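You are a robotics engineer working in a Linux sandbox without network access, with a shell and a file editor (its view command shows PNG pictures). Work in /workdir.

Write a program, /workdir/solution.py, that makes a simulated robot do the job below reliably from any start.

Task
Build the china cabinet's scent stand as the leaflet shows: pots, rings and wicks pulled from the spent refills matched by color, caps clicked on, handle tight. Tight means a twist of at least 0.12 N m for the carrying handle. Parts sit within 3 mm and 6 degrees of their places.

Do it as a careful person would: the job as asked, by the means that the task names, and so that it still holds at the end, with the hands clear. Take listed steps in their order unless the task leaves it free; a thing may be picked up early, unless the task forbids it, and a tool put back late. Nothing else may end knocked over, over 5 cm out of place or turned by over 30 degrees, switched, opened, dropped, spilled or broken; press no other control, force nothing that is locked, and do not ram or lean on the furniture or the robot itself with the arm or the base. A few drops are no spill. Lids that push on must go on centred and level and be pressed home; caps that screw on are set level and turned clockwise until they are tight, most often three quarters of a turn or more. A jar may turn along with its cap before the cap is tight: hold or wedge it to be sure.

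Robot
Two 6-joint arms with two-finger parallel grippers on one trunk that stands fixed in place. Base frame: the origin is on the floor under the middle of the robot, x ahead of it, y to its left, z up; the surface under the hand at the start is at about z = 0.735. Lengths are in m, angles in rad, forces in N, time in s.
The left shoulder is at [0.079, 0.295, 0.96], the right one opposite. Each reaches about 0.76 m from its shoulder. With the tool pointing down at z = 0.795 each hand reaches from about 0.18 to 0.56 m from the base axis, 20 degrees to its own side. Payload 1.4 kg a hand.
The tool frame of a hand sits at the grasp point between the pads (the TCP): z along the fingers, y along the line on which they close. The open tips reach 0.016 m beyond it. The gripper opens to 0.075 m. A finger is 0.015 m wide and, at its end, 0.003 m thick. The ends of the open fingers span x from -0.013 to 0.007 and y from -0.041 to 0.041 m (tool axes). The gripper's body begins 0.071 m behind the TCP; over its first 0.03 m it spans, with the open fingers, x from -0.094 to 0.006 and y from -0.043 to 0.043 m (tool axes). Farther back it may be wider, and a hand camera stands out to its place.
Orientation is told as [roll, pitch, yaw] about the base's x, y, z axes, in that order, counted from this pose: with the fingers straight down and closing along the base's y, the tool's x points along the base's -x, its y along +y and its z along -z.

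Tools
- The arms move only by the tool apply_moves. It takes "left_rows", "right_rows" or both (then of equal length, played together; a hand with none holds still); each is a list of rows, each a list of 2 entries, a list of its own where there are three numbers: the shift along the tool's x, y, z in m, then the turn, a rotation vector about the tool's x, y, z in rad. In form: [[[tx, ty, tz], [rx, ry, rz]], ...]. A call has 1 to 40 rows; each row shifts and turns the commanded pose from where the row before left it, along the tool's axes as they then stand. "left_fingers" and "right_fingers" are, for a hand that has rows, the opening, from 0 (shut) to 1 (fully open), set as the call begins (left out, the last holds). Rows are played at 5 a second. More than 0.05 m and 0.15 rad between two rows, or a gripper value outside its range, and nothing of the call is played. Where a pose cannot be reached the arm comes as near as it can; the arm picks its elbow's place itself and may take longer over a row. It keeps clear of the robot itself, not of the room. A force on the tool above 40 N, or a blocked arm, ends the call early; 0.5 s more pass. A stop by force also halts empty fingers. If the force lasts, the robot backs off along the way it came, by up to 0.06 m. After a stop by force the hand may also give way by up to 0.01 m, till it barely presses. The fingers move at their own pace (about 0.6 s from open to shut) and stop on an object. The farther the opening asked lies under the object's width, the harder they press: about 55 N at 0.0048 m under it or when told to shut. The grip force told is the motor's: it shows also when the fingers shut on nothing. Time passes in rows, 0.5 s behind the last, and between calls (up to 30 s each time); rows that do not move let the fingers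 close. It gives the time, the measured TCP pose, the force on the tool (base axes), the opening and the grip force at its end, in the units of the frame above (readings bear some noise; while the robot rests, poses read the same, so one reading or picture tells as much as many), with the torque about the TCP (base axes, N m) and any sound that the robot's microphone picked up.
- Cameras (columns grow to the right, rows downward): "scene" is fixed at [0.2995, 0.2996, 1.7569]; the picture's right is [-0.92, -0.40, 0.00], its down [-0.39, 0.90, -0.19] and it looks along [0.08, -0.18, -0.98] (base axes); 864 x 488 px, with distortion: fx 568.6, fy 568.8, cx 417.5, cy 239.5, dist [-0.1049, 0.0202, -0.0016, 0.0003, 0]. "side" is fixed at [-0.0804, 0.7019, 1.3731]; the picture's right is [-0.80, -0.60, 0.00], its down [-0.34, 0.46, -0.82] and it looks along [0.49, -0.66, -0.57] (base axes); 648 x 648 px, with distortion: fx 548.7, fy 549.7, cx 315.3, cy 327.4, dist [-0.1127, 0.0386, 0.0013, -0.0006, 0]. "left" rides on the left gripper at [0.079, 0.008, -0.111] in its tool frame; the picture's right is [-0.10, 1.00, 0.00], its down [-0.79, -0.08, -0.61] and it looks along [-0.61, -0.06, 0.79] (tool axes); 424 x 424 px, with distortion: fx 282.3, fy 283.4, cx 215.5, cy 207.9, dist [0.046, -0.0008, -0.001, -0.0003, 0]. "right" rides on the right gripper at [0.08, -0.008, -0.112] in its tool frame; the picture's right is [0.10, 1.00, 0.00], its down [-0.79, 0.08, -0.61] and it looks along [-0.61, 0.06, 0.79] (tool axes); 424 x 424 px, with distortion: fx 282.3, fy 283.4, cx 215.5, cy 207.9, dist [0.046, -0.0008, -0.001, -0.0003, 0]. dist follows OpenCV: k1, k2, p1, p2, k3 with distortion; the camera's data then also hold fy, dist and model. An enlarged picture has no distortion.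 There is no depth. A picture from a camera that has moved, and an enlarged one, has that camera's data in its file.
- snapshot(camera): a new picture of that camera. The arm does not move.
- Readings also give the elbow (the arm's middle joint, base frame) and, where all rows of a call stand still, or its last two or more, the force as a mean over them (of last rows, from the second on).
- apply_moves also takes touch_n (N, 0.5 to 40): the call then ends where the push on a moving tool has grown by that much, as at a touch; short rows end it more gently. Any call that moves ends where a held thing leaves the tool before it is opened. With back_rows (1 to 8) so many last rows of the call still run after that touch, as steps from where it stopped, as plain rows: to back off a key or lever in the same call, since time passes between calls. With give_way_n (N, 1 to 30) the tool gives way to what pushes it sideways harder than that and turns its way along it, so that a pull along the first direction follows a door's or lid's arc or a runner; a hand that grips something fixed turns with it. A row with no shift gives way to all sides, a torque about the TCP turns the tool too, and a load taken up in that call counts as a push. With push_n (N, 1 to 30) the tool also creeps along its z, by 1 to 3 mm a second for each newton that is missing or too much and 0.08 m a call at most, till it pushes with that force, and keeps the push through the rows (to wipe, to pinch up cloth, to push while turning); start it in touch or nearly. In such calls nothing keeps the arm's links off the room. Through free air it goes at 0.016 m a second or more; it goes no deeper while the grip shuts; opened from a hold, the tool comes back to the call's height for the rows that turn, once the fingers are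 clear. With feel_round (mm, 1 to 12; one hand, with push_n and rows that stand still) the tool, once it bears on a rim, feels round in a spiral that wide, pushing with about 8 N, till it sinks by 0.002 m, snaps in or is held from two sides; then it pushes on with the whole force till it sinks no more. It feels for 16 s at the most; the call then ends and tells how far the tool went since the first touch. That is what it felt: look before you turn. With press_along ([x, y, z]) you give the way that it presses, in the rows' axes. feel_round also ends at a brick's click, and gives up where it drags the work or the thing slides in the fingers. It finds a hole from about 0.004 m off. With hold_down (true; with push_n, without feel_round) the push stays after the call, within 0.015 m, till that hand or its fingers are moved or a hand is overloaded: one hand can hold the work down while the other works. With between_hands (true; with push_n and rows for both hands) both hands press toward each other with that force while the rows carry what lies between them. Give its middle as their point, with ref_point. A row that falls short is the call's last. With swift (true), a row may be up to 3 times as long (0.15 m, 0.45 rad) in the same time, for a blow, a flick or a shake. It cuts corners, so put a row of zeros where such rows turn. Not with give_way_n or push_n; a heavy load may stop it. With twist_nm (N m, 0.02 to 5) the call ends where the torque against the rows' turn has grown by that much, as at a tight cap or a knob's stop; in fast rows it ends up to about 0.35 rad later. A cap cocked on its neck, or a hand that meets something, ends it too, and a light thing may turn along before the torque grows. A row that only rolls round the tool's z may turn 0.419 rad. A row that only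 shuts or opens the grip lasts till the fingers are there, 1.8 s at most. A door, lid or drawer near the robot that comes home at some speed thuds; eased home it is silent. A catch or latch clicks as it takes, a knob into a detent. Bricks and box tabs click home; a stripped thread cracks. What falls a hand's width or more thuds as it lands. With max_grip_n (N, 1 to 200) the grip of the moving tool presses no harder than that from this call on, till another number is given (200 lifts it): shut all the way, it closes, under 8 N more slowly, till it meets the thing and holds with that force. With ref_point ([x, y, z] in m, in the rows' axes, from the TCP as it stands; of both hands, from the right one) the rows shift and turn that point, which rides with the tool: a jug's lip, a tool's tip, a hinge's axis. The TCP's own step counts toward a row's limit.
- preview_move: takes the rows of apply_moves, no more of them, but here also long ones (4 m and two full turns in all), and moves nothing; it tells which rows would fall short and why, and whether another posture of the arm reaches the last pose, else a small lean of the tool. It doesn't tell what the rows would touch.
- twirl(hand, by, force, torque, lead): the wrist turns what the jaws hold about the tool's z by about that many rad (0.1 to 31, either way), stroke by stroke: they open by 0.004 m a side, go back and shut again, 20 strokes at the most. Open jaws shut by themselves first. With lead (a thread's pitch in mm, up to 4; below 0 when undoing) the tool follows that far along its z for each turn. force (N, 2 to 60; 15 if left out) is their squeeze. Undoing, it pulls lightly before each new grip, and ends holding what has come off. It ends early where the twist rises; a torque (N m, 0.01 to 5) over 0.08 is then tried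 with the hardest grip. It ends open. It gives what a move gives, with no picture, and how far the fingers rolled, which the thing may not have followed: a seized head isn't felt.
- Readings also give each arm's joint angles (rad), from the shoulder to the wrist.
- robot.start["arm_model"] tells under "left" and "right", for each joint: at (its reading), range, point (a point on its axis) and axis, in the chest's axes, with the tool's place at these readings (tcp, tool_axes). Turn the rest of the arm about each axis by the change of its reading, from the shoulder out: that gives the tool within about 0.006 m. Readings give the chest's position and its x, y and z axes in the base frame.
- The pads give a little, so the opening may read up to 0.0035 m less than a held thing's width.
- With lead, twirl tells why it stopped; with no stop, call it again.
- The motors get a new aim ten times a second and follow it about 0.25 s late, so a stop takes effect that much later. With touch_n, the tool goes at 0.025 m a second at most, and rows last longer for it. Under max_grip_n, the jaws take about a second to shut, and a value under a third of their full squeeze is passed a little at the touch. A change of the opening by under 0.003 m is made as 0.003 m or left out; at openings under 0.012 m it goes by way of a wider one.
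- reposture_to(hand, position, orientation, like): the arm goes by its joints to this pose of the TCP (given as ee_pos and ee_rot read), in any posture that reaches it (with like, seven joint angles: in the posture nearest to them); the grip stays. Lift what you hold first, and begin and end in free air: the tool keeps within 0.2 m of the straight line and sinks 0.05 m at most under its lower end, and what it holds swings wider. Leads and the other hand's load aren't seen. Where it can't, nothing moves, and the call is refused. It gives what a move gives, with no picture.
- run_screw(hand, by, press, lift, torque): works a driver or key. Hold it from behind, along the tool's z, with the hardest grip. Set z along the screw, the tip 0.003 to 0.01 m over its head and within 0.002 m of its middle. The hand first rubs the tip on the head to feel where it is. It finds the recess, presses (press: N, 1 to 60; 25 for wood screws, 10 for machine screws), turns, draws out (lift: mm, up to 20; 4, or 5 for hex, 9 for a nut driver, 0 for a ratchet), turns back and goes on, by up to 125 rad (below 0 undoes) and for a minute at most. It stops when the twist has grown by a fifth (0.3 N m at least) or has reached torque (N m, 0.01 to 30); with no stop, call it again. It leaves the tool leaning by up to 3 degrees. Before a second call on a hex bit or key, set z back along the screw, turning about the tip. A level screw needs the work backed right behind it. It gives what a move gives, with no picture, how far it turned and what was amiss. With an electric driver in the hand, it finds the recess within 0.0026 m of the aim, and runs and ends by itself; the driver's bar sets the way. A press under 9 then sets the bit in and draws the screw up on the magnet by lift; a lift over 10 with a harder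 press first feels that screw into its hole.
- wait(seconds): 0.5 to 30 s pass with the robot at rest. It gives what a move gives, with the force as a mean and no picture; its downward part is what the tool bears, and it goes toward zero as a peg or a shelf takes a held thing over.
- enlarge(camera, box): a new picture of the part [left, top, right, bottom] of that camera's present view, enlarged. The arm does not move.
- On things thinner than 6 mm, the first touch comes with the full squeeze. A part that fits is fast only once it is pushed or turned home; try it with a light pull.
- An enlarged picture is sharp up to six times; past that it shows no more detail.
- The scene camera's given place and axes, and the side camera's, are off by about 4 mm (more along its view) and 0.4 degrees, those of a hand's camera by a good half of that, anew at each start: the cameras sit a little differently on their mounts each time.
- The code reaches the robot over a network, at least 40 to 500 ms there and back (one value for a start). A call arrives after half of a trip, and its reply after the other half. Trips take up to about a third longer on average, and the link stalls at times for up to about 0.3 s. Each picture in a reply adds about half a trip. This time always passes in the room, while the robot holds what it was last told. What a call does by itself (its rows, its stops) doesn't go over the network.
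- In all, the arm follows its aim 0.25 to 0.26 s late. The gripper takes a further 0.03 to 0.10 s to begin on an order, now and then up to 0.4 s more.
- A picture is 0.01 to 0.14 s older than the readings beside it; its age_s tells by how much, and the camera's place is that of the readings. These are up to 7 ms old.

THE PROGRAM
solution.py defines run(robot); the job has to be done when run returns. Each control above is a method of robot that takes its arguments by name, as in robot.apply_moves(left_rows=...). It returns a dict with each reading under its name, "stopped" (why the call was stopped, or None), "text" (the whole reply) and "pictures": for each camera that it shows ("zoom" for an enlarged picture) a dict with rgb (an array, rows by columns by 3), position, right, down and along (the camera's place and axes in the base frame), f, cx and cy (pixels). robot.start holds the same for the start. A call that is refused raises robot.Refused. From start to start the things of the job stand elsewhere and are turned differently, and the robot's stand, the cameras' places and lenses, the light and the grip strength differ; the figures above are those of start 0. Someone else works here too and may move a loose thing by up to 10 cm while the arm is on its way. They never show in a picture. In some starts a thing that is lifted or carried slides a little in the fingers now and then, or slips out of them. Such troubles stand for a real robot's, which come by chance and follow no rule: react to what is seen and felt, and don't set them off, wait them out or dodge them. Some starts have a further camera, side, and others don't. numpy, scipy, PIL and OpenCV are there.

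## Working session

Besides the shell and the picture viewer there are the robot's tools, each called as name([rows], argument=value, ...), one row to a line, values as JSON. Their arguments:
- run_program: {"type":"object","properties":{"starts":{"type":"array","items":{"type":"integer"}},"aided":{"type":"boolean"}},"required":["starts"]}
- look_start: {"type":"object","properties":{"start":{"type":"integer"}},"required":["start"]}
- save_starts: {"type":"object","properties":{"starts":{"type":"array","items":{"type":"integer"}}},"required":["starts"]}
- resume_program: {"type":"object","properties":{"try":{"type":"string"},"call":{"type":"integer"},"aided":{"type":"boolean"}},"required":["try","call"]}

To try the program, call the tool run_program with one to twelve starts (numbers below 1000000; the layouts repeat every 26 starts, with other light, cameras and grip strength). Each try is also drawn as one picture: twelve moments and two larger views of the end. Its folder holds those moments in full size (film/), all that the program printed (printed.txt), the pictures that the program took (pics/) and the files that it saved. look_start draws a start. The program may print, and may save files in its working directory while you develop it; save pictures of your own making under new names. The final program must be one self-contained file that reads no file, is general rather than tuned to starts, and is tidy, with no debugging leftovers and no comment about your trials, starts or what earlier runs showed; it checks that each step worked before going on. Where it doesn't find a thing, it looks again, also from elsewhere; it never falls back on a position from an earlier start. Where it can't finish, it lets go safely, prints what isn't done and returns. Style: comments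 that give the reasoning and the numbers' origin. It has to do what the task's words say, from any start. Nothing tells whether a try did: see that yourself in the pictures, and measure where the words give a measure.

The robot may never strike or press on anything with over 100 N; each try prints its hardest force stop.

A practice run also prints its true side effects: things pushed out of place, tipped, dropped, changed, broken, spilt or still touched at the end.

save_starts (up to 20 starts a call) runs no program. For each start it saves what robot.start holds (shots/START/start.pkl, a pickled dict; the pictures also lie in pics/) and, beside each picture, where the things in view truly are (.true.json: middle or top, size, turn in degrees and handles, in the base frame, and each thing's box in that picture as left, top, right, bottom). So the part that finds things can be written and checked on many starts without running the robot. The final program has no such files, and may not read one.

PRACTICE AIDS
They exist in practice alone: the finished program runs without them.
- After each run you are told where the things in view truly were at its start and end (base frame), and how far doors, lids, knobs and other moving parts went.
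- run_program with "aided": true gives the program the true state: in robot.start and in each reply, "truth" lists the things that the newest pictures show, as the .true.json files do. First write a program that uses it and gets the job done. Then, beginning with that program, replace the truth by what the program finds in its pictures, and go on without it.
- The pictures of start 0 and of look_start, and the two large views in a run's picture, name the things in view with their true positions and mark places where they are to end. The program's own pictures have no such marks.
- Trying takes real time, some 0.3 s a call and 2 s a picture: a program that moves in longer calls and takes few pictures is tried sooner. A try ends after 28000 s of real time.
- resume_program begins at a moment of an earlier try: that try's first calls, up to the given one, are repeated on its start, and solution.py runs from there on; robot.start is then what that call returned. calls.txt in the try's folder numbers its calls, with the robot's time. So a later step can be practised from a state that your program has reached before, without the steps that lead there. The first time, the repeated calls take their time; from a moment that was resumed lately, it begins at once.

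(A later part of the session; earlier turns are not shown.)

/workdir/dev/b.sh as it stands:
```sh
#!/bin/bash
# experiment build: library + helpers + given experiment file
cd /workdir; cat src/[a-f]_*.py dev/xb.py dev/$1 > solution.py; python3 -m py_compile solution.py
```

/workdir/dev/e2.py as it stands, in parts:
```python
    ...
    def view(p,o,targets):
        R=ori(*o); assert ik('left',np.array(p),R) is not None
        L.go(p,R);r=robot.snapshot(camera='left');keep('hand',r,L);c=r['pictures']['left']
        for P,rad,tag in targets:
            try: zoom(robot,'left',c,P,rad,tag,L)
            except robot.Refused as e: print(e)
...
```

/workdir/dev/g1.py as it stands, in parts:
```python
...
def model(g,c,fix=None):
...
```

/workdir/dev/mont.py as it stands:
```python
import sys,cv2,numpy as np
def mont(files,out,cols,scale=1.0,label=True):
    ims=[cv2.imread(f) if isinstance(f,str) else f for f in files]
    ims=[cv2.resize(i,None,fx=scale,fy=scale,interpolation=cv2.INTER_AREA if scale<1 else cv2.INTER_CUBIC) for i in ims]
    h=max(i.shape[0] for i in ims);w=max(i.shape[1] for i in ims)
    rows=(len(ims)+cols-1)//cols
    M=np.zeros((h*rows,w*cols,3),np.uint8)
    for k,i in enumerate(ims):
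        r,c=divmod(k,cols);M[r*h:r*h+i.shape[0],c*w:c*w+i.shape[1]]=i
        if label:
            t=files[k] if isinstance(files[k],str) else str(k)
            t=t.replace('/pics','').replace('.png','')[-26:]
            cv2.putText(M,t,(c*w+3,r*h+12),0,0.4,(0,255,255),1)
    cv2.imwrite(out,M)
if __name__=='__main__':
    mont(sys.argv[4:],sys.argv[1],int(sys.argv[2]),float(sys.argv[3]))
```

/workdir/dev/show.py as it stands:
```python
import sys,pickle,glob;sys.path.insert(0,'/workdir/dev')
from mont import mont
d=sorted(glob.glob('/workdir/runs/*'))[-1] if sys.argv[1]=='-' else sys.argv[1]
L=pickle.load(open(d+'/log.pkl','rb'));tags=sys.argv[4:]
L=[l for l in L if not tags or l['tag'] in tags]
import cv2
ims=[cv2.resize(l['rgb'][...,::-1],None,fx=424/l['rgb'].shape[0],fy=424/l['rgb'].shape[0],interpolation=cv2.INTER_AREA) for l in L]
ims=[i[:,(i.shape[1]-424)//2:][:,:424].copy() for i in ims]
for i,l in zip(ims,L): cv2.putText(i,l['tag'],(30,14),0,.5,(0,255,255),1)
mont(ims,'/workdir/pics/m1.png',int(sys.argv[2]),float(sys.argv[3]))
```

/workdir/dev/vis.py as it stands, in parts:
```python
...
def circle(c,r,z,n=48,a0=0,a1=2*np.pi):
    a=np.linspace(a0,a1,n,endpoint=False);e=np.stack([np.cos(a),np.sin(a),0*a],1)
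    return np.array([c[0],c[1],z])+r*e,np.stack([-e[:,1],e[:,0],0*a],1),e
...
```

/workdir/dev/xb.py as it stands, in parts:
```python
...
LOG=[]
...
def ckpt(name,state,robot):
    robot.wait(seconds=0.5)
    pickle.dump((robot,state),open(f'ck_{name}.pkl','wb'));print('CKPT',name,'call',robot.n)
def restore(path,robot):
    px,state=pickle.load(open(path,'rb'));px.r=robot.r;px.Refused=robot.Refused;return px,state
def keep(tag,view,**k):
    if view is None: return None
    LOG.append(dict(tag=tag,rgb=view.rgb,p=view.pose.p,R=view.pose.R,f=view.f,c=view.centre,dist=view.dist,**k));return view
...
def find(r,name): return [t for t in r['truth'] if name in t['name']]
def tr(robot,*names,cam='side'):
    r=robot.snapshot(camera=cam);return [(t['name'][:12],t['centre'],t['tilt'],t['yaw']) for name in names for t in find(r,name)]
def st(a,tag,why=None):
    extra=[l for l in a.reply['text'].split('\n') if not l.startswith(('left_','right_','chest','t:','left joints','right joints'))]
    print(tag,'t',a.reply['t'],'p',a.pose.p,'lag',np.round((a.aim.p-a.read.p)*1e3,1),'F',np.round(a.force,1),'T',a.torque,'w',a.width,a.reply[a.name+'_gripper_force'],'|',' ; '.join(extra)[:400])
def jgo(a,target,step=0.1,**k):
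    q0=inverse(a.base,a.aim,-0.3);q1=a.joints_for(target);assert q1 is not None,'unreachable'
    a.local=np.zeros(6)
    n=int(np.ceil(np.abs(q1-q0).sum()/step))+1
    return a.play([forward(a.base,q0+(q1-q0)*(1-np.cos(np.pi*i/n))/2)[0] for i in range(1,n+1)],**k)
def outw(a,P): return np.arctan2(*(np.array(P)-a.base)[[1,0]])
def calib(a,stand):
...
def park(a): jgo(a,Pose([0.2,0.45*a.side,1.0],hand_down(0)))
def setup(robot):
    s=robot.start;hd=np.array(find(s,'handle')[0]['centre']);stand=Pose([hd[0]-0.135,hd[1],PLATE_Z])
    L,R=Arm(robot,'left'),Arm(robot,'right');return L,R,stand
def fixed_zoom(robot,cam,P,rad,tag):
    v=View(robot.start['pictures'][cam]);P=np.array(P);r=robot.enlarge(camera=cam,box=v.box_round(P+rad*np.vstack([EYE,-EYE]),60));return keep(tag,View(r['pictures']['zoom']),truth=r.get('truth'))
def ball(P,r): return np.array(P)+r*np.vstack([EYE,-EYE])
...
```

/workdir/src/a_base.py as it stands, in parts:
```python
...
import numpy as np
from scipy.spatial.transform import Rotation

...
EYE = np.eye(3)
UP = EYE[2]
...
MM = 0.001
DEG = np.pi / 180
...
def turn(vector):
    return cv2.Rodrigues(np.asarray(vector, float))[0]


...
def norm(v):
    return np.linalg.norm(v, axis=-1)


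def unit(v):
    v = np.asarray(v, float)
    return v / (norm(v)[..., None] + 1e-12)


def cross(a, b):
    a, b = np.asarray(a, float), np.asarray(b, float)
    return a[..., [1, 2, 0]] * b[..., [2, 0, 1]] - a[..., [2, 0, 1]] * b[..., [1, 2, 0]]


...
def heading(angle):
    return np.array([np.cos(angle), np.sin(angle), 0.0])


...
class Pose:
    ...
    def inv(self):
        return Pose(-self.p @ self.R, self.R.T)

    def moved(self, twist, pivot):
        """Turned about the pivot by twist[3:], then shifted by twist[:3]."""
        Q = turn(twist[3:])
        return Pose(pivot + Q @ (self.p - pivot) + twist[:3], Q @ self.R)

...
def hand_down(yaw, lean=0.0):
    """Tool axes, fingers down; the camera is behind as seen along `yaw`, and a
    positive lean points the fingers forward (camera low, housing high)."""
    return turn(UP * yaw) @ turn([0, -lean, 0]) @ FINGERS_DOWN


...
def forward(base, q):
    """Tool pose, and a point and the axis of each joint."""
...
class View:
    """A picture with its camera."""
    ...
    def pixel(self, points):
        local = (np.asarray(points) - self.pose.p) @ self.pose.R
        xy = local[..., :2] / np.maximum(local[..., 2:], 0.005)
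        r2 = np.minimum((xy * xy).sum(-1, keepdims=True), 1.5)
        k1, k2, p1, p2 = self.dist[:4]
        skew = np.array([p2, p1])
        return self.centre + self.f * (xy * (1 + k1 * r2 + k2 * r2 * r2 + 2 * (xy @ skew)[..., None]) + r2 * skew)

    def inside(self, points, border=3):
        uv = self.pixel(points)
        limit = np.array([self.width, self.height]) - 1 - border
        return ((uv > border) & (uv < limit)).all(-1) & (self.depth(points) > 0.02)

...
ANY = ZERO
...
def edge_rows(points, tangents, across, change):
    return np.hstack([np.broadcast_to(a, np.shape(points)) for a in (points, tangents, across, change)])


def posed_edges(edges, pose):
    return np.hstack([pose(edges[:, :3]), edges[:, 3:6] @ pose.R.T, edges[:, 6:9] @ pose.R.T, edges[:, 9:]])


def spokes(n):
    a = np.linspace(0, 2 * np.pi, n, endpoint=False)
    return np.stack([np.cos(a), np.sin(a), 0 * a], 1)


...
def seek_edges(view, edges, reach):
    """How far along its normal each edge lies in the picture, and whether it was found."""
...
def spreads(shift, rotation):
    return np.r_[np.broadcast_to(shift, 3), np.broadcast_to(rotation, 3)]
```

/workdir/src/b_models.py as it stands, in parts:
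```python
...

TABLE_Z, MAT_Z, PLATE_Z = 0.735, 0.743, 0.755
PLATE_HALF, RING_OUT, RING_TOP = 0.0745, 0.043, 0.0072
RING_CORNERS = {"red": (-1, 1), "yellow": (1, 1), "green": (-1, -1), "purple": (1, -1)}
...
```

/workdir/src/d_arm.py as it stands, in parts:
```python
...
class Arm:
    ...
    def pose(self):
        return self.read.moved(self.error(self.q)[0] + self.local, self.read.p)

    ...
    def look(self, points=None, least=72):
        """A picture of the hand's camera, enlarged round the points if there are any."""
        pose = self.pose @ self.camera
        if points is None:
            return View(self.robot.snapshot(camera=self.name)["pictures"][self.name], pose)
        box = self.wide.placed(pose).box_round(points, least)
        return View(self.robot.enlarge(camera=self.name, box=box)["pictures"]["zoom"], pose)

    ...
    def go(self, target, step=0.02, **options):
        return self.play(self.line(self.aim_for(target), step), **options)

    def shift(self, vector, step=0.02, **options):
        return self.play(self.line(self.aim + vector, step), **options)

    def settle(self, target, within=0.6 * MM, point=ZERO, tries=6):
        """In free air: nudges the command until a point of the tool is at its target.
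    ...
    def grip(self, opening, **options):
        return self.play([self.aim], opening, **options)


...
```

```bash
cd /workdir && head -8 runs/010_start5/printed.txt; ls runs/010_start5; python3 dev/show.py - 4 1; grep -h -o '{[^{]*marble[^}]*}' runs/010_start5/pics/*.true.json | head -1; python3 - <<'EOF'
import json,glob
for f in glob.glob('/workdir/shots/*/pics/*.true.json'):
    for t in json.load(open(f))['things']:
        if 'marble' in t['name']: print(t);raise SystemExit
EOF
```

```text
sees workdir True
[-0.0722 -0.1009 -0.1121  0.321  -0.5488 -4.0717] [ 4.4144 -0.1125 -1.6889]
[ 0.2188 -0.5368  0.0938 -2.613  -0.743   1.0279] [-8.4788 -3.1195  0.0209]
CKPT cal call 28
grip t 101.0 p [0.338  0.1892 0.7787] lag [-0.2 -0.2  1.1] F [-0.3 -0.2 -0.2] T [-0.03  0.   -0.01] w 0.0423 26.7 | 
loc True [ 0.1628  0.1645  0.2319 -0.2886 -0.5763 -0.1805]
over t 113.1 p [0.4738 0.004  0.8012] lag [ 2.  -1.6  1.1] F [ 1.6 -1.4  0.3] T [0.02 0.03 0.  ] w 0.0423 26.1 | 
[('purple scent', [0.473, 0.005, 0.797], 0, 87.0)] [0.473 0.004 0.755]
calls.txt
ck_cal.pkl
film
film.png
log.pkl
pics
printed.txt
solution.py
{'name': 'marble scent stand', 'centre': [0.43, 0.047, 0.758], 'size': [0.15, 0.15, 0.031], 'yaw': -90.0, 'tilt': 0, 'foot_top_z': [0.743, 0.774], 'box': [235, 300, 341, 384]}grep: runs/010_start5/pics/*.true.json: No such file or directory
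```

View /workdir/pics/m1.png

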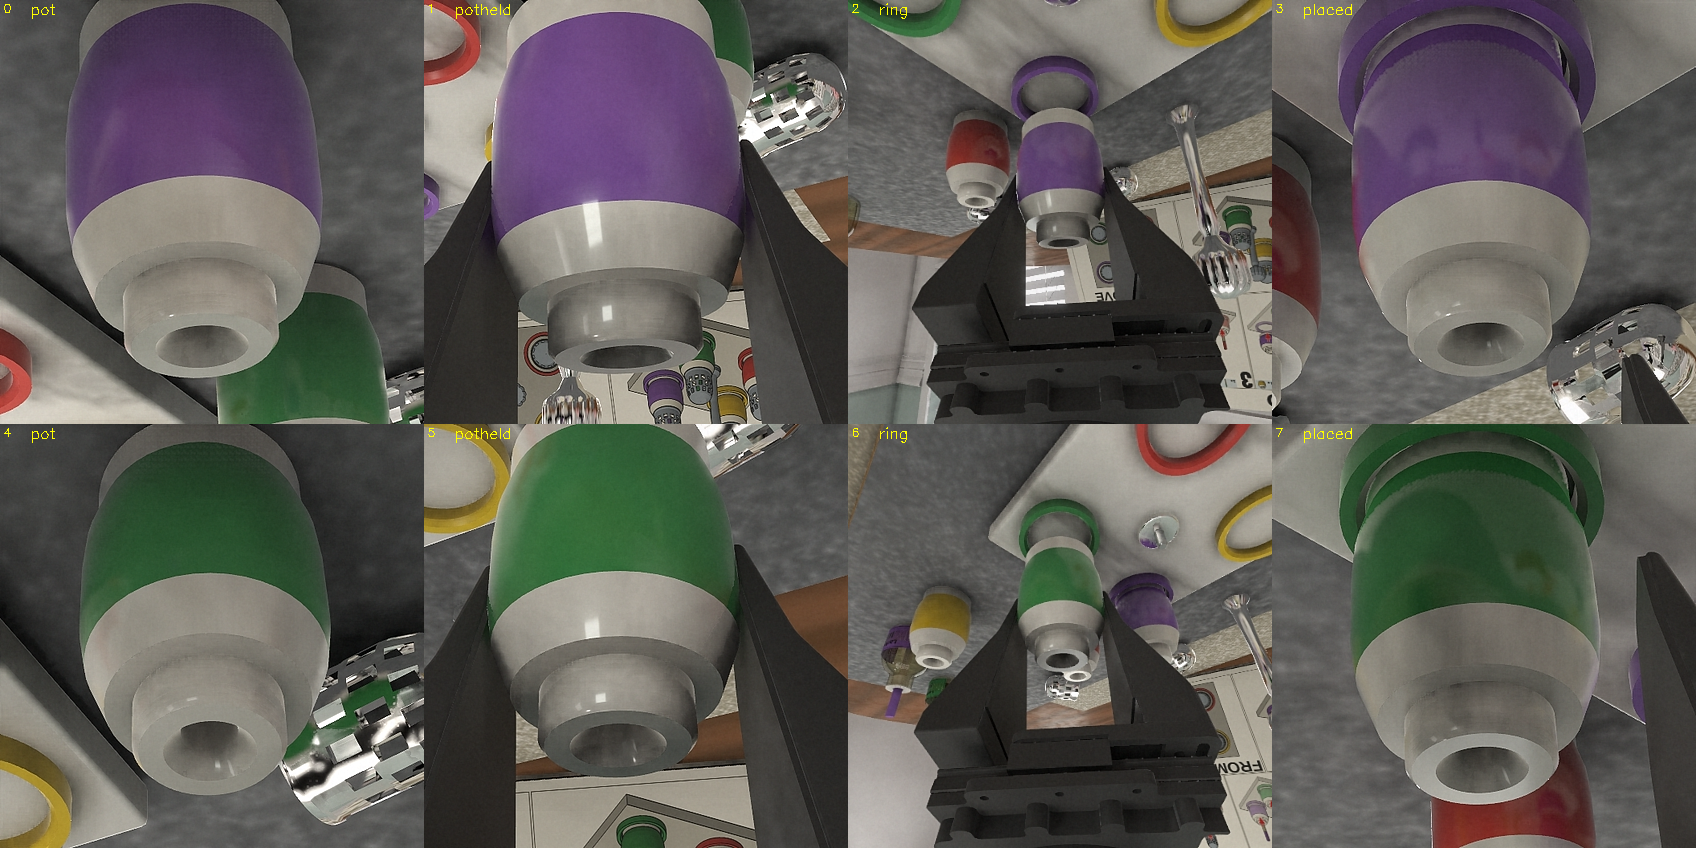

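```bash
cd /workdir && cat >> src/b_models.py <<'EOF'
class Solid:
    """A turned part: (radius, height) in mm from its foot up, and its visible circles as
    (radius, height, direction of its surface's normal in degrees above level)."""

    def __init__(self, profile, circles=()):
        self.r, self.z = np.array(profile, float).T * MM
        self.circles = [(r * MM, z * MM, a * DEG) for r, z, a in circles]
        self.height, self.radius = self.z[-1], self.r.max()

    def holds(self, points, margin=0.0):
        z = points[..., 2]
        return ((norm(points[..., :2]) < np.interp(z, self.z, self.r) + margin)
                & (z > self.z[0] - margin) & (z < self.height + margin))

    def hides(self, eye, points, margin=0.0, gap=0.0):
        """Which points the part hides from the eye (all in its own frame)."""
        ray = eye - points
        length, middle = norm(ray), UP * (self.z[0] + self.height) / 2
        nearest = ((middle - points) * ray).sum(1) / length
        size = np.hypot(self.radius, self.height - middle[2]) + margin
        ahead = np.clip(nearest[:, None] + size * np.linspace(-1, 1, 48), gap, length[:, None])
        return self.holds(points[:, None] + unit(ray)[:, None] * ahead[..., None], margin).any(1)

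    def outline(self, eye, spacing=2 * MM):
        """The two grazing lines of each conical stretch."""
        out, far, toward = [], max(norm(eye[:2]), 1e-6), np.arctan2(eye[1], eye[0])
        for r0, z0, r1, z1 in zip(self.r, self.z, self.r[1:], self.z[1:]):
            length = np.hypot(r1 - r0, z1 - z0)
            slope = (r1 - r0) / max(z1 - z0, 1e-6)
            cosine = (r0 + slope * (eye[2] - z0)) / far
            if abs(cosine) < 1 and length > 0.6 * spacing:
                n = int(round(length / spacing))
                share = (np.arange(n)[:, None] + 0.5) / n
                for e in (heading(toward + np.arccos(cosine)), heading(toward - np.arccos(cosine))):
                    a, b = r0 * e + z0 * UP, r1 * e + z1 * UP
                    out.append(edge_rows(a + share * (b - a), unit(b - a), e - slope * UP, ANY))
        return out

    def edges(self, eye):
        out = self.outline(eye)
        for r, z, tilt in self.circles:
            e = spokes(max(12, int(r * 2000)))
            points = r * e + z * UP
            facing = (unit(eye - points) * (e * np.cos(tilt) + UP * np.sin(tilt))).sum(1) > 0.1
            out.append(edge_rows(points, cross(UP, e), e, ANY)[facing])
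        edges = np.vstack(out + [np.zeros((0, 12))])
        return edges[~self.hides(eye, edges[:, :3], -0.25 * MM, 1.5 * MM)]


EOF
cat > dev/ov.py <<'EOF'
import sys,glob,pickle
sys.path.insert(0,'/workdir/dev')
exec(''.join(open(f).read() for f in sorted(glob.glob('/workdir/src/[a-f]_*.py'))))
from mont import mont
np.set_printoptions(precision=4,suppress=True,linewidth=200)
def lview(l):
    R=l['R'];return View(dict(rgb=l['rgb'],right=R[:,0],down=R[:,1],along=R[:,2],position=l['p'],f=l['f'][0],fy=l['f'][1],cx=l['c'][0],cy=l['c'][1],dist=l['dist']))
def load(run,*tags):
    d=sorted(glob.glob(f'/workdir/runs/{run}*'))[0]
    return [l for l in pickle.load(open(d+'/log.pkl','rb')) if not tags or l['tag'] in tags]
def draw(view,points,scale=1,im=None,col=(0,255,255),rad=1):
    if im is None: im=cv2.resize(view.rgb[...,::-1],None,fx=scale,fy=scale,interpolation=cv2.INTER_CUBIC)
    if len(points):
        for u in view.pixel(np.array(points)):
            if np.abs(u).max()<5000: cv2.circle(im,tuple(int(x) for x in ((u+.5)*scale-.5)*8),int(rad*8),col,-1,cv2.LINE_AA,3)
    return im
def medges(model,pose,view): return posed_edges(model(pose.inv()(view.pose.p)),pose)[:,:3]
def fit_shape(make,x0,views,poses,free,reaches=(14,10,6,4,3,2,2,2),prior=1.0,shown=None):
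    """make(x)->model(eye). joint fit of the shape and per-view poses (free: 6 sigmas)"""
    x=np.array(x0,float);tw=[np.zeros(6) for _ in views];n=len(x)
    for reach in reaches:
        H=np.zeros((n+6*len(views),)*2);g=np.zeros(len(H));res=[]
        for k,(v,P) in enumerate(zip(views,poses)):
            Q=P.moved(tw[k],P.p);eye=Q.inv()(v.pose.p)
            E=posed_edges(make(x)(eye),Q);ok=v.inside(E[:,:3])
            if shown: ok&=shown(v,E[:,:3])
            E=E[ok];uv,nrm,off,found=seek_edges(v,E,reach)
            J=np.zeros((len(E),len(H)))
            for i in range(n):
                y=x.copy();y[i]+=0.02;E2=posed_edges(make(y)(eye),Q)
                d=norm(E2[None,:,:3]-E[:,None,:3]);j=d.argmin(1)
                J[:,i]=((v.pixel(E2[j,:3])-uv)*nrm).sum(1)/0.02*(d.min(1)<1e-4)
            G=np.stack([((v.pixel(E[:,:3]+1e-5*e)-uv)*nrm).sum(1)*1e5 for e in EYE],1)
            J[:,n+6*k:n+6*k+6]=np.hstack([G,cross(E[:,:3]-Q.p,G)])
            w=found/(1+(off/max(reach/2,1))**2)**2
            H+=(J.T*w)@J;g+=(J.T*w)@off;res.append((np.abs(off)<1.2)[found].sum()/len(E))
        pr=np.r_[np.ones(n)/np.asarray(prior)**2,np.tile(1/np.array(free)**2,len(views))]
        s=np.linalg.solve(H+np.diag(pr),g-pr*np.r_[x-x0,np.concatenate(tw)])
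        x+=s[:n];tw=[t+s[n+6*k:n+6*k+6] for k,t in enumerate(tw)]
    return x,tw,np.round(res,2)
EOF
cat > dev/p1.py <<'EOF'
exec(open('/workdir/dev/ov.py').read())
L=load('010','pot','placed');V=[lview(l) for l in L];P=[Pose(l['P']) for l in L]
def make(x):
    rf,zb,r1,r2,r3,rb,zt,rs,zs,rn,rh=x
    return Solid([(rf,0),(rf,zb),(r1,16),(r2,23),(21.5,30),(r3,36),(rb,zt),(rs,zs),(rn,zs+.01),(rn,61)],[(rf,0,0),(rf,zb,0),(rb,zt,0),(rs,zs,60),(rn,zs,40),(rn,61,90),(rh,61,90)]).edges
x0=[18,8,20,21.2,21.2,20.5,43,17,52,12,7]
ims=[draw(v,medges(make(x0),p,v)) for v,p in zip(V,P)]
x,tw,res=fit_shape(make,x0,V,P,spreads([1e-3,1e-3,5e-3],.003),reaches=(30,25,20,14,10,6,4,3,3,2,2),prior=2)
print(x.round(2),res);print(np.array(tw)*1e3)
ims+=[draw(v,medges(make(x),p.moved(t,p.p),v)) for v,p,t in zip(V,P,tw)]
mont(ims,'/workdir/pics/m1.png',4,1)
EOF
python3 dev/p1.py
```

```text
[19.03  7.73 21.34 21.56 19.12 20.5  41.67 17.02 50.72 12.45  9.23] [0.75 0.77 0.76 0.7 ]
[[-1.4185  0.5912 -0.346   1.7907 -0.9718 -0.0007]
 [-0.0073  0.3265  1.7567 -0.622  -1.1882  0.    ]
 [-0.9861  1.9446 -1.9581  2.4584 -0.6299 -0.0007]
 [-1.4358 -1.8068  1.9403 -1.3749  0.4119  0.0002]]
```

View /workdir/pics/m1.png

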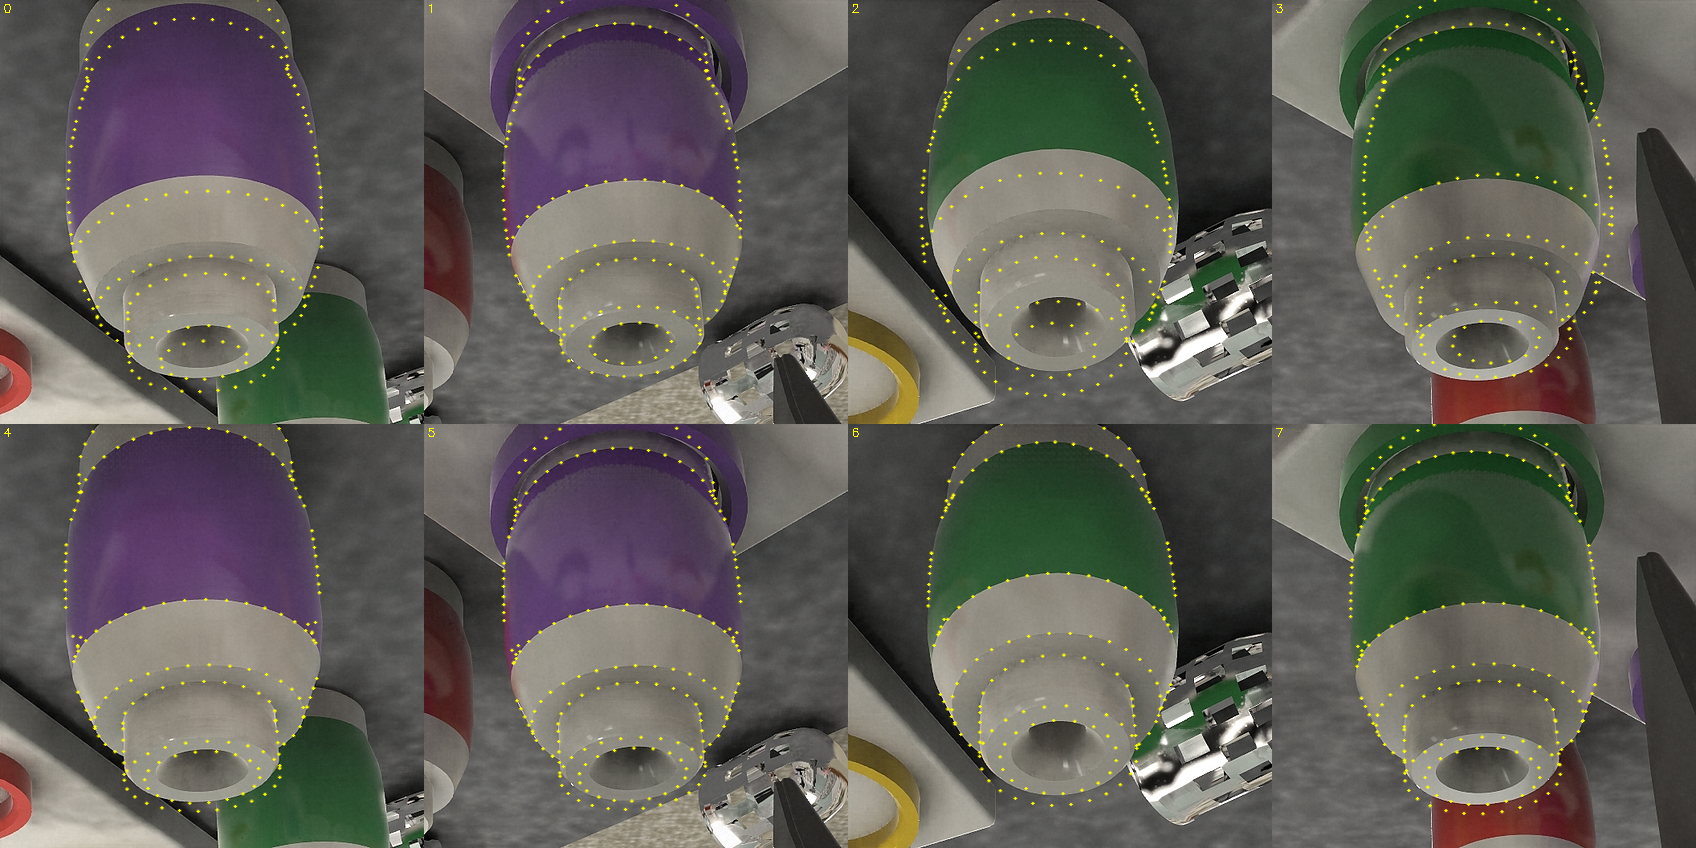

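```bash
cd /workdir && sed -i 's/TABLE_Z, MAT_Z, PLATE_Z = 0.735, 0.743, 0.755/TABLE_Z, MAT_Z, PLATE_Z = 0.735, 0.743, 0.759/' src/b_models.py && cat > dev/p1.py <<'EOF'
exec(open('/workdir/dev/ov.py').read())
L=load('010','pot','placed');V=[lview(l) for l in L];P=[Pose(l['P'])+UP*(-0.004 if l['tag']=='pot' else 0) for l in L]
def make(x):
    rf,zb,r1,r2,r3,rb,zt,rs,zs,rn,rh,H,r0,r4=x
    return Solid([(rf,0),(rf,zb),(r0,12),(r1,17),(r2,23),(r4,30),(r3,36),(rb,zt),(rs,zs),(rn,zs+.01),(rn,H)],[(rf,0,0),(rf,zb,0),(rb,zt,0),(rs,zs,60),(rn,zs,40),(rn,H,90),(rh,H,90)]).edges
x0=[19,8,20.5,21.3,21.2,20.5,42,17,51,12,7.5,60,19.3,21.5]
x,tw,res=fit_shape(make,x0,V,P,spreads([1e-3,1e-3,1e-3],.003),reaches=(20,14,10,6,4,3,3,2,2),prior=.3)
x,tw,res=fit_shape(make,x,V,[p.moved(t,p.p) for p,t in zip(P,tw)],spreads([1e-3,1e-3,1e-3],.003),reaches=(6,4,3,3,2,2),prior=.6) if 0 else (x,tw,res)
print(x.round(2),res);print(np.array(tw)*1e3)
ims=[draw(v,medges(make(x),p.moved(t,p.p),v),1) for v,p,t in zip(V,P,tw)]
mont(ims,'/workdir/pics/m1.png',4,1)
EOF
python3 dev/p1.py
cat > dev/e7.py <<'EOF'
def main(robot):
    L,R,stand=setup(robot);s=robot.start
    park(L);calib(R,stand);park(R);calib(L,stand)
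    ckpt('cal',(L,R,stand),robot)
    a=L
    # pot into ring
    colour='green'
    P=np.array(find(s,colour+' scent')[0]['centre']);P[2]=MAT_Z
    g=Pose(P+UP*0.034,hand_down(outw(a,P),0.35));jgo(a,g+UP*0.1,opening=0.075);a.go(g+-0.05*g.z);keep('pot',a.look(ball(P+UP*.03,0.045)),P=P)
    a.go(g);a.settle(g);a.grip(0,max_grip_n=30);held=a.pose.inv()@Pose(P);a.shift(UP*0.1)
    ring=stand(np.r_[RING_CORNERS[colour],0]*RING_OUT)
    T=Pose(ring,turn(UP*(outw(a,ring)-outw(a,P))))@held.inv()
    jgo(a,T+UP*0.1);a.go(T+UP*0.011);a.settle(T+UP*0.011);a.shift(-UP*0.018);a.grip(0.055);a.shift(-0.05*g.z+UP*0.04);print(tr(robot,colour+' scent'),ring)
    # handle views
    H=np.array(find(s,'handle')[0]['centre']);H[2]=MAT_Z
    for lean,dz,back in((0.6,0.14,0.03),(0.8,0.12,0.08)):
        jgo(a,Pose(H+UP*dz-back*heading(outw(a,H)),hand_down(outw(a,H),lean)),opening=0.075);keep('handle',a.look(ball(H+UP*.065,0.075)),P=H)
    keep('handle',a.look(ball(H+UP*.115,0.025)),P=H);keep('handle',a.look(ball(H+UP*.015,0.025)),P=H)
    keep('stud',a.look(ball(stand.p+UP*.005,0.025)),P=stand.p)
    a.shift(UP*0.08)
    # refill
    B=np.array(find(s,'cherry')[0]['centre']);B[2]=MAT_Z
    g=Pose(B+UP*0.028,hand_down(outw(a,B),0.8));jgo(a,g+-0.07*g.z+UP*0.06);a.go(g+-0.07*g.z);keep('refill',a.look(ball(B+UP*.04,0.055)),P=B)
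    a.go(g+-0.03*g.z);keep('refill',a.look(ball(B+UP*.04,0.055)),P=B)
    a.go(g);a.settle(g);a.grip(0,max_grip_n=200);st(a,'grip');held=a.pose.inv()@Pose(B);a.shift(UP*0.12)
    keep('refillheld',a.look(ball(a.pose(held([0,0,.04])),0.055)),tool=(a.pose.p,a.pose.R),held=(held.p,held.R))
    print(tr(robot,'cherry','red wick'))
    ckpt('refill',(L,R,stand,held,B,ring),robot)
EOF
dev/b.sh e7.py
```

```text
[19.03  8.1  21.33 21.62 21.51 20.55 42.16 17.07 51.25 12.46  7.52 60.26 20.25 21.59] [0.87 0.86 0.84 0.78]
[[-1.0608  0.4295  2.8846  2.0868 -0.5725 -0.0001]
 [ 0.2707  0.1254  0.991  -0.1322 -0.5913 -0.    ]
 [-0.5777  1.7658  1.0677  2.5294 -0.5644  0.0002]
 [-1.1609 -2.0456  1.1778 -0.9572  0.5821  0.0001]]
```

run_program(starts=[5], aided=true)

```text
start 5: the program ran to its end; ended at 150 s after 72 calls; force stops 0; side effects: spent cherry is still touched; picture: runs/011_start5/film.png
truly, at the start (base frame, m): yellow scent pot middle [0.368, -0.119, 0.773], turned 162.0 degrees; yellow wick middle [0.365, 0.282, 0.788], turned -99.0 degrees; purple scent pot middle [0.337, 0.189, 0.773], turned 101.0 degrees; purple wick middle [0.365, -0.188, 0.788], turned -93.0 degrees; red scent pot middle [0.473, -0.069, 0.773], turned -84.0 degrees; red wick middle [0.44, 0.377, 0.788], turned -87.0 degrees; green scent pot middle [0.434, 0.17, 0.773], turned 146.0 degrees; green wick middle [0.44, -0.283, 0.788], turned -81.0 degrees; pierced cap middle [0.497, 0.189, 0.759], turned 103.0 degrees; pierced cap middle [0.606, -0.034, 0.759], turned 100.0 degrees; pierced cap middle [0.58, 0.276, 0.759], turned 156.0 degrees; pierced cap middle [0.552, -0.176, 0.759], turned -153.0 degrees; carrying handle middle [0.565, 0.047, 0.808],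 turned 0.0 degrees; lilac refill bottle middle [0.365, -0.188, 0.773], turned -93.0 degrees; cherry refill bottle middle [0.44, 0.377, 0.773], turned -87.0 degrees; lemon refill bottle middle [0.365, 0.282, 0.773], turned -99.0 degrees
truly, at the end (base frame, m): yellow scent pot middle [0.368, -0.119, 0.773], turned 162.0 degrees; yellow wick middle [0.365, 0.282, 0.788], turned -99.0 degrees; purple scent pot middle [0.337, 0.189, 0.773], turned 101.0 degrees; purple wick middle [0.365, -0.188, 0.788], turned -93.0 degrees; red scent pot middle [0.473, -0.069, 0.773], turned -84.0 degrees; red wick middle [0.437, 0.374, 0.904], turned -88.0 degrees; green scent pot middle [0.412, 0.23, 0.773], turned 143.0 degrees; green wick middle [0.44, -0.283, 0.788], turned -81.0 degrees; pierced cap middle [0.492, 0.188, 0.759], turned -168.0 degrees; pierced cap middle [0.601, -0.035, 0.759], turned -171.0 degrees; pierced cap middle [0.58, 0.275, 0.759], turned -121.0 degrees; pierced cap middle [0.553, -0.177, 0.759], turned -70.0 degrees; carrying handle middle [0.565, 0.047, 0.808], turned 0.0 degrees; cherry refill bottle middle [0.437, 0.374, 0.889], turned -88.0 degrees; lemon refill bottle middle [0.365, 0.282, 0.773], turned -99.0 degrees; pink napkin middle [0.623, 0.544, 0.764], its own corners [[0.515, 0.609, 0.747], [0.592, 0.537, 0.736], [0.704, 0.492, 0.736], [0.634, 0.587, 0.756]], 15% lying open
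sees workdir True
[-0.2921 -0.2422  0.0248  0.2373 -0.5696 -4.2215] [3.5875 1.2967 1.775 ]
[ 0.2303 -0.5759 -0.1326 -2.1528 -0.7524  1.0702] [-8.0106 -3.4636  2.0437]
CKPT cal call 28
[('green scent ', [0.412, 0.23, 0.773], 0, 143.0)] [0.387 0.004 0.759]
grip t 145.8 p [0.4406 0.3764 0.7722] lag [-0.7 -0.7  0.3] F [-0.7  0.2  0.5] T [-0.02 -0.01  0.  ] w 0.0399 54.2 | 
[('cherry refil', [0.437, 0.374, 0.889], 1, -88.0), ('red wick', [0.437, 0.374, 0.904], 1, -88.0)]
CKPT refill call 72
```

```bash
cd /workdir && python3 dev/show.py - 4 1 handle stud refill refillheld
```

```text
(no output)
```

View /workdir/pics/m1.png

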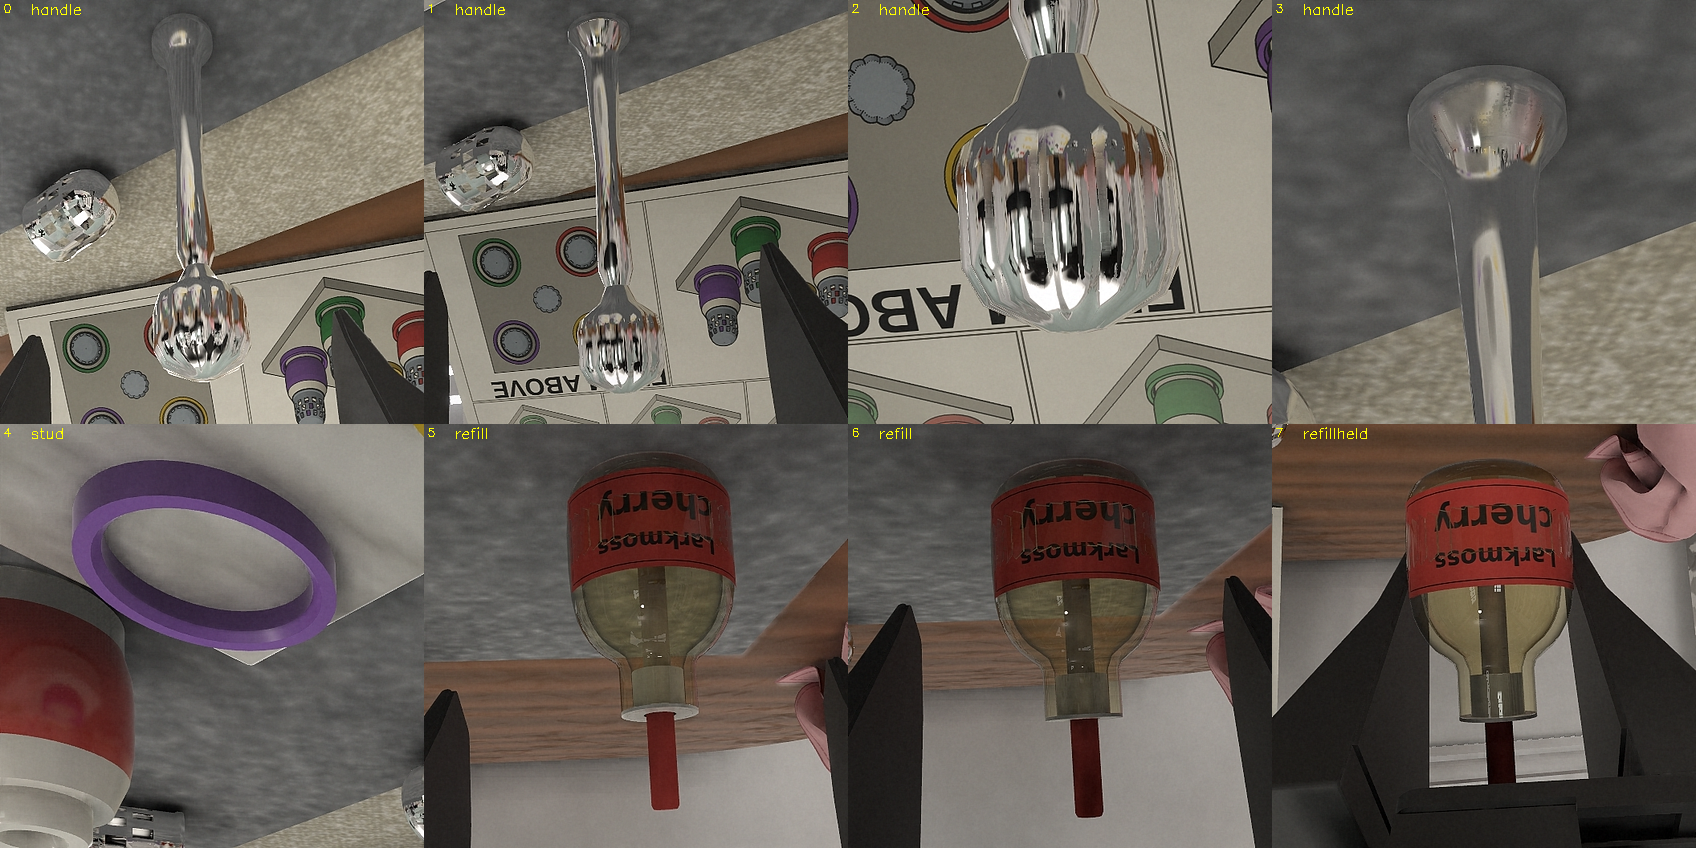

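```bash
cd /workdir
cat dev/e2.py | head -40; sed -n 1,25p dev/g1.py; ls runs/005_start5 runs/005_start5/pics | tr '\n' ' '
```

```text
def zoom(robot,cam,c,P,rad,tag,h=None):
    u,v=proj(c,P);k=rad*c['f']/np.linalg.norm(np.array(P)-c['position'])
    r=robot.enlarge(camera=cam,box=[int(u-k),int(v-k),int(u+k),int(v+k)]);keep(tag,r,h);return r
def run(robot):
    s=robot.start; keep('start',s)
    L,Rr=H(robot,'left'),H(robot,'right')
    sc=s['pictures']['scene'];sd=s['pictures']['side']
    Rr.go([0.2,-0.45,1.0])
    L.go([0.35,0.25,1.0]);
    L.go([0.48,0.21,1.08],ori(0,-np.pi/2,0))
    zoom(robot,'scene',sc,[0.35,0.21,1.08],0.12,'grip',L)
    Rz=L.cR.copy()
    L.go([0.48,0.19,1.08],Rz@rv([0,0,np.pi/2]))
    zoom(robot,'scene',sc,[0.35,0.21,1.08],0.13,'grip',L)
    zoom(robot,'scene',sc,[0.45,0.19,1.08],0.05,'grip',L)
    L.go(L.cp,fingers=0)
    zoom(robot,'scene',sc,[0.35,0.21,1.08],0.13,'grip',L)
    L.go([0.48,0.21,1.08],Rz)
    zoom(robot,'scene',sc,[0.35,0.21,1.08],0.12,'grip',L)
    L.go(L.cp,fingers=1)
    def view(p,o,targets):
        R=ori(*o); assert ik('left',np.array(p),R) is not None
        L.go(p,R);r=robot.snapshot(camera='left');keep('hand',r,L);c=r['pictures']['left']
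        for P,rad,tag in targets:
            try: zoom(robot,'left',c,P,rad,tag,L)
            except robot.Refused as e: print(e)
    L.go([0.40,0.2,1.0],ori(0,-0.7,0))
    view([0.42,0.17,0.87],(0,-0.7,0),[([0.434,0.17,0.773],0.06,'pot')])
    view([0.36,0.17,0.84],(0,-0.6,0),[([0.434,0.17,0.773],0.06,'pot')])
    L.go([0.36,0.17,0.93])
    view([0.47,0.06,0.90],(0,-0.6,-0.2),[([0.565,0.047,0.80],0.085,'handle'),([0.43,0.047,0.76],0.03,'stud')])
    view([0.46,0.05,0.83],(0,-0.6,-0.2),[([0.565,0.047,0.77],0.04,'handle'),([0.43,0.047,0.76],0.03,'stud')])
    view([0.43,0.05,0.81],(0,-0.5,-0.2),[([0.565,0.047,0.79],0.08,'handle'),([0.43,0.047,0.76],0.03,'stud')])
    L.go([0.46,0.05,0.93])
    L.go([0.5,0.25,0.93])
    view([0.55,0.29,0.80],(0,-0.4,0.2),[([0.58,0.276,0.759],0.04,'cap')])
    L.go([0.5,0.25,0.93])
    view([0.39,0.38,0.87],(0,-0.6,0),[([0.44,0.377,0.79],0.06,'refill')])
    save()
import sys,pickle;sys.path.insert(0,'dev')
from vis import *
from base import *
from kin import *
from mont import mont
L=pickle.load(open('runs/004_start5/log.pkl','rb'))
H_=[l for l in L if l['tag']=='hand'];H_=[H_[i] for i in(1,2,3,4,5,6,7,8)]
cams=[Cam(l['r']['pictures']['left']) for l in H_]+[Cam(l['r']['pictures']['zoom']) for l in L if l['tag'] in('stand','standside')]
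C=np.array([0.43,0.047]);ZT=0.755
def blobs(c):
    hsv=cv2.cvtColor(c.rgb,cv2.COLOR_RGB2HSV);out={}
    for k,(h0,h1) in {(-1,1):(174,6),(1,1):(18,32),(-1,-1):(50,80),(1,-1):(125,150)}.items():
        h=hsv[...,0];m=((h>=h0)&(h<=h1) if h0<h1 else (h>=h0)|(h<=h1))&(hsv[...,1]>70)&(hsv[...,2]>60)
        n,lab,st,ce=cv2.connectedComponentsWithStats(m.astype('u1'));e=c.px([C[0]+k[0]*.044,C[1]+k[1]*.044,ZT+.004])
        j=[i for i in range(1,n) if st[i,4]>300];j=min(j,key=lambda i:np.linalg.norm(ce[i]-e)) if j else None
        if j and np.linalg.norm(ce[j]-e)<60: out[k]=st[j,:2]+st[j,2:4]/2
    return out
X=[]
for c in cams:
    b=blobs(c);P=np.array([[C[0]+k[0]*.044,C[1]+k[1]*.044,ZT+.004] for k in b]);U=np.array(list(b.values()))
    X.append(least_squares(lambda x:np.r_[(c.moved(x).px(P)-U).ravel()/2,x[:3]/.01,x[3:]/.05],np.zeros(6)).x)
def model(g,c,fix=None):
    cc,ro,rt,ri,hr,a,hc=g;P=[];T=[];vis=[];kind=[]
    for sx in(-1,1):
        for sy in(-1,1):
runs/005_start5: calls.txt film film.png log.pkl pics printed.txt solution.py  runs/005_start5/pics: 000_left.json 000_left.png 000_right.json 000_right.png 000_scene.json 000_scene.png 000_side.json 000_side.png 005_zoom.json 005_zoom.png 007_zoom.json 007_zoom.png 008_zoom.json 008_zoom.png 011_zoom.json 011_zoom.png 013_zoom.json 013_zoom.png 018_left.json 018_left.png 021_left.json 021_left.png 022_zoom.json 022_zoom.png 025_left.json 025_left.png 026_zoom.json 026_zoom.png 029_left.json 029_left.png 030_zoom.json 030_zoom.png 032_left.json 032_left.png 033_zoom.json 033_zoom.png 034_zoom.json 034_zoom.png 039_left.json 039_left.png 040_zoom.json 040_zoom.png 044_left.json 044_left.png 045_zoom.json 045_zoom.png 
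```

```bash
cd /workdir && cat > src/c_room.py <<'EOF'
# ------------------------------------------------------------------ clearances
# The room is a cloud of surface points; a hand is a few convex pieces.

BEVELS = unit([d for d in np.ndindex(3, 3, 3) if d != (1, 1, 1)] - np.ones(3))


class Convex:
    def __init__(self, corners):
        self.corners = np.array(corners, float) * MM
        facets = np.unique(ConvexHull(self.corners).equations[:, :3].round(3), axis=0)
        self.normals = np.vstack([unit(facets), BEVELS])
        self.extent = (self.corners @ self.normals.T).max(0)
        # Points on its skin, about 1 cm apart, for when it is the obstacle.
        grid = np.stack(np.meshgrid(*[np.linspace(a, b, int((b - a) / 0.01) + 2) for a, b in
                                      zip(self.corners.min(0), self.corners.max(0))]), -1).reshape(-1, 3)
        self.skin = np.vstack([self.corners, grid[np.abs(self.distance(grid) + 0.002) < 0.005]])

    def distance(self, points):
        """Never more than the true distance; negative inside."""
        return (points @ self.normals.T - self.extent).max(-1)


def block(xs, ys, zs):
    return [(x, y, z) for x in xs for y in ys for z in zs]


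def drum(x, radius, zs):
    return [(x + radius * e[0], radius * e[1], z) for e in spokes(8) for z in zs]


# Tool frame, mm. A finger's y counts outward from its pad.
FINGER = [Convex(block((-6, 6.5), (0, 3.5), [16]) + block((-26, 6.5), (0, 8), [-12])),
          Convex(block((-26, 6.5), (0, 8), [-12]) + block((-50, 6.5), (0, 20), [-42])),
          Convex(block((-50, 6.5), (0, 20), [-42]) + block((-90, 6.5), (0, 20), (-60, -71)))]
HOUSING = [Convex(block((-94, 6.5), (-50, 50), (-66, -92))),
           Convex(drum(-44, 40, (-90, -205))),
           Convex(block((-15, 80), (-16, 16), (-118, -133))),
           Convex(block((72, 102), (-22, 22), (-104, -138)))]
EOF
sed -i 's/^from scipy.spatial.transform import Rotation/from scipy.spatial import ConvexHull\nfrom scipy.spatial.transform import Rotation/' src/a_base.py
cat > dev/e8.py <<'EOF'
def main(robot):
    robot,(L,R,stand)=restore('/workdir/runs/011_start5/ck_cal.pkl',robot)
    a=L
    for T,w in ((Pose([0.52,0.15,0.95],hand_down(-0.3,1.45)),0.075),(Pose([0.52,0.15,0.95],hand_down(-0.3,1.45)@turn([0,0,1.57])),0.075),(Pose([0.52,0.15,0.95],hand_down(-0.3,1.45)@turn([0,0,1.57])),0.01),(Pose([0.52,0.15,0.95],hand_down(-0.3,1.45)),0.01)):
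        jgo(a,T,opening=w);c=a.pose([-0.02,0,-0.09])
        for cam in('scene','side'):
            fixed_zoom(robot,cam,c,0.14,'hand');LOG[-1].update(tool=(a.pose.p,a.pose.R),w=a.width,q=a.q,base=a.base)
EOF
dev/b.sh e8.py
```

```text
(no output)
```

resume_program(try="runs/011_start5", call=28, aided=true)

```text
start 5: the program ran to its end; ended at 113 s after 13 calls; force stops 0; side effects: none; picture: runs/012_start5/film.png
truly, at the start (base frame, m): yellow scent pot middle [0.368, -0.119, 0.773], turned 162.0 degrees; yellow wick middle [0.365, 0.282, 0.788], turned -99.0 degrees; purple scent pot middle [0.337, 0.189, 0.773], turned 101.0 degrees; purple wick middle [0.365, -0.188, 0.788], turned -93.0 degrees; red scent pot middle [0.473, -0.069, 0.773], turned -84.0 degrees; red wick middle [0.44, 0.377, 0.788], turned -87.0 degrees; green scent pot middle [0.434, 0.17, 0.773], turned 146.0 degrees; green wick middle [0.44, -0.283, 0.788], turned -81.0 degrees; pierced cap middle [0.497, 0.189, 0.759], turned 103.0 degrees; pierced cap middle [0.606, -0.034, 0.759], turned 100.0 degrees; pierced cap middle [0.58, 0.276, 0.759], turned 156.0 degrees; pierced cap middle [0.552, -0.176, 0.759], turned -153.0 degrees; carrying handle middle [0.565, 0.047, 0.808], turned 0.0 degrees; lilac refill bottle middle [0.365, -0.188, 0.773], turned -93.0 degrees; cherry refill bottle middle [0.44, 0.377, 0.773], turned -87.0 degrees; lemon refill bottle middle [0.365, 0.282, 0.773], turned -99.0 degrees
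truly, at the end (base frame, m): yellow scent pot middle [0.368, -0.119, 0.773], turned 162.0 degrees; yellow wick middle [0.365, 0.282, 0.788], turned -99.0 degrees; purple scent pot middle [0.337, 0.189, 0.773], turned 101.0 degrees; purple wick middle [0.365, -0.188, 0.788], turned -93.0 degrees; red scent pot middle [0.473, -0.069, 0.773], turned -84.0 degrees; red wick middle [0.44, 0.377, 0.788], turned -87.0 degrees; green scent pot middle [0.434, 0.17, 0.773], turned 146.0 degrees; green wick middle [0.44, -0.283, 0.788], turned -81.0 degrees; pierced cap middle [0.497, 0.189, 0.759], turned 103.0 degrees; pierced cap middle [0.606, -0.034, 0.759], turned 100.0 degrees; pierced cap middle [0.58, 0.276, 0.759], turned 156.0 degrees; pierced cap middle [0.552, -0.176, 0.759], turned -153.0 degrees; carrying handle middle [0.565, 0.047, 0.808], turned 0.0 degrees; marble scent stand middle [0.43, 0.047, 0.758], turned -90.0 degrees; grey baize board middle [0.45, 0.047, 0.745], turned -90.0 degrees; lemon refill bottle middle [0.365, 0.282, 0.773], turned -99.0 degrees
sees workdir True
```

```bash
cd /workdir && cat > dev/p2.py <<'EOF'
exec(open('/workdir/dev/ov.py').read())
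L=load('012','hand');ims=[]
for l in L:
    v=lview(l);T=Pose(*l['tool']);im=v.rgb[...,::-1].copy();im=np.clip(im.astype(float)**0.6*9.5,0,255).astype('u1')
    P=[c.corners for c in HOUSING]+[(c.corners+[0,l['w']/2,0])*[1,s,1] for c in FINGER for s in(1,-1)]
    for p in P:
        cv2.polylines(im,[cv2.convexHull(v.pixel(T(p)).astype('i4'))],True,(0,255,255),1)
    im=draw(v,forward(l['base'],l['q'])[1],1,im,(0,0,255),3)
    h=im.shape[0];im=im[:,(im.shape[1]-h)//2:][:,:h];ims.append(cv2.resize(im,(460,460),interpolation=cv2.INTER_AREA))
mont(ims[::2]+ims[1::2],'/workdir/pics/m1.png',4,1)
EOF
python3 dev/p2.py
```

```text
(no output)
```

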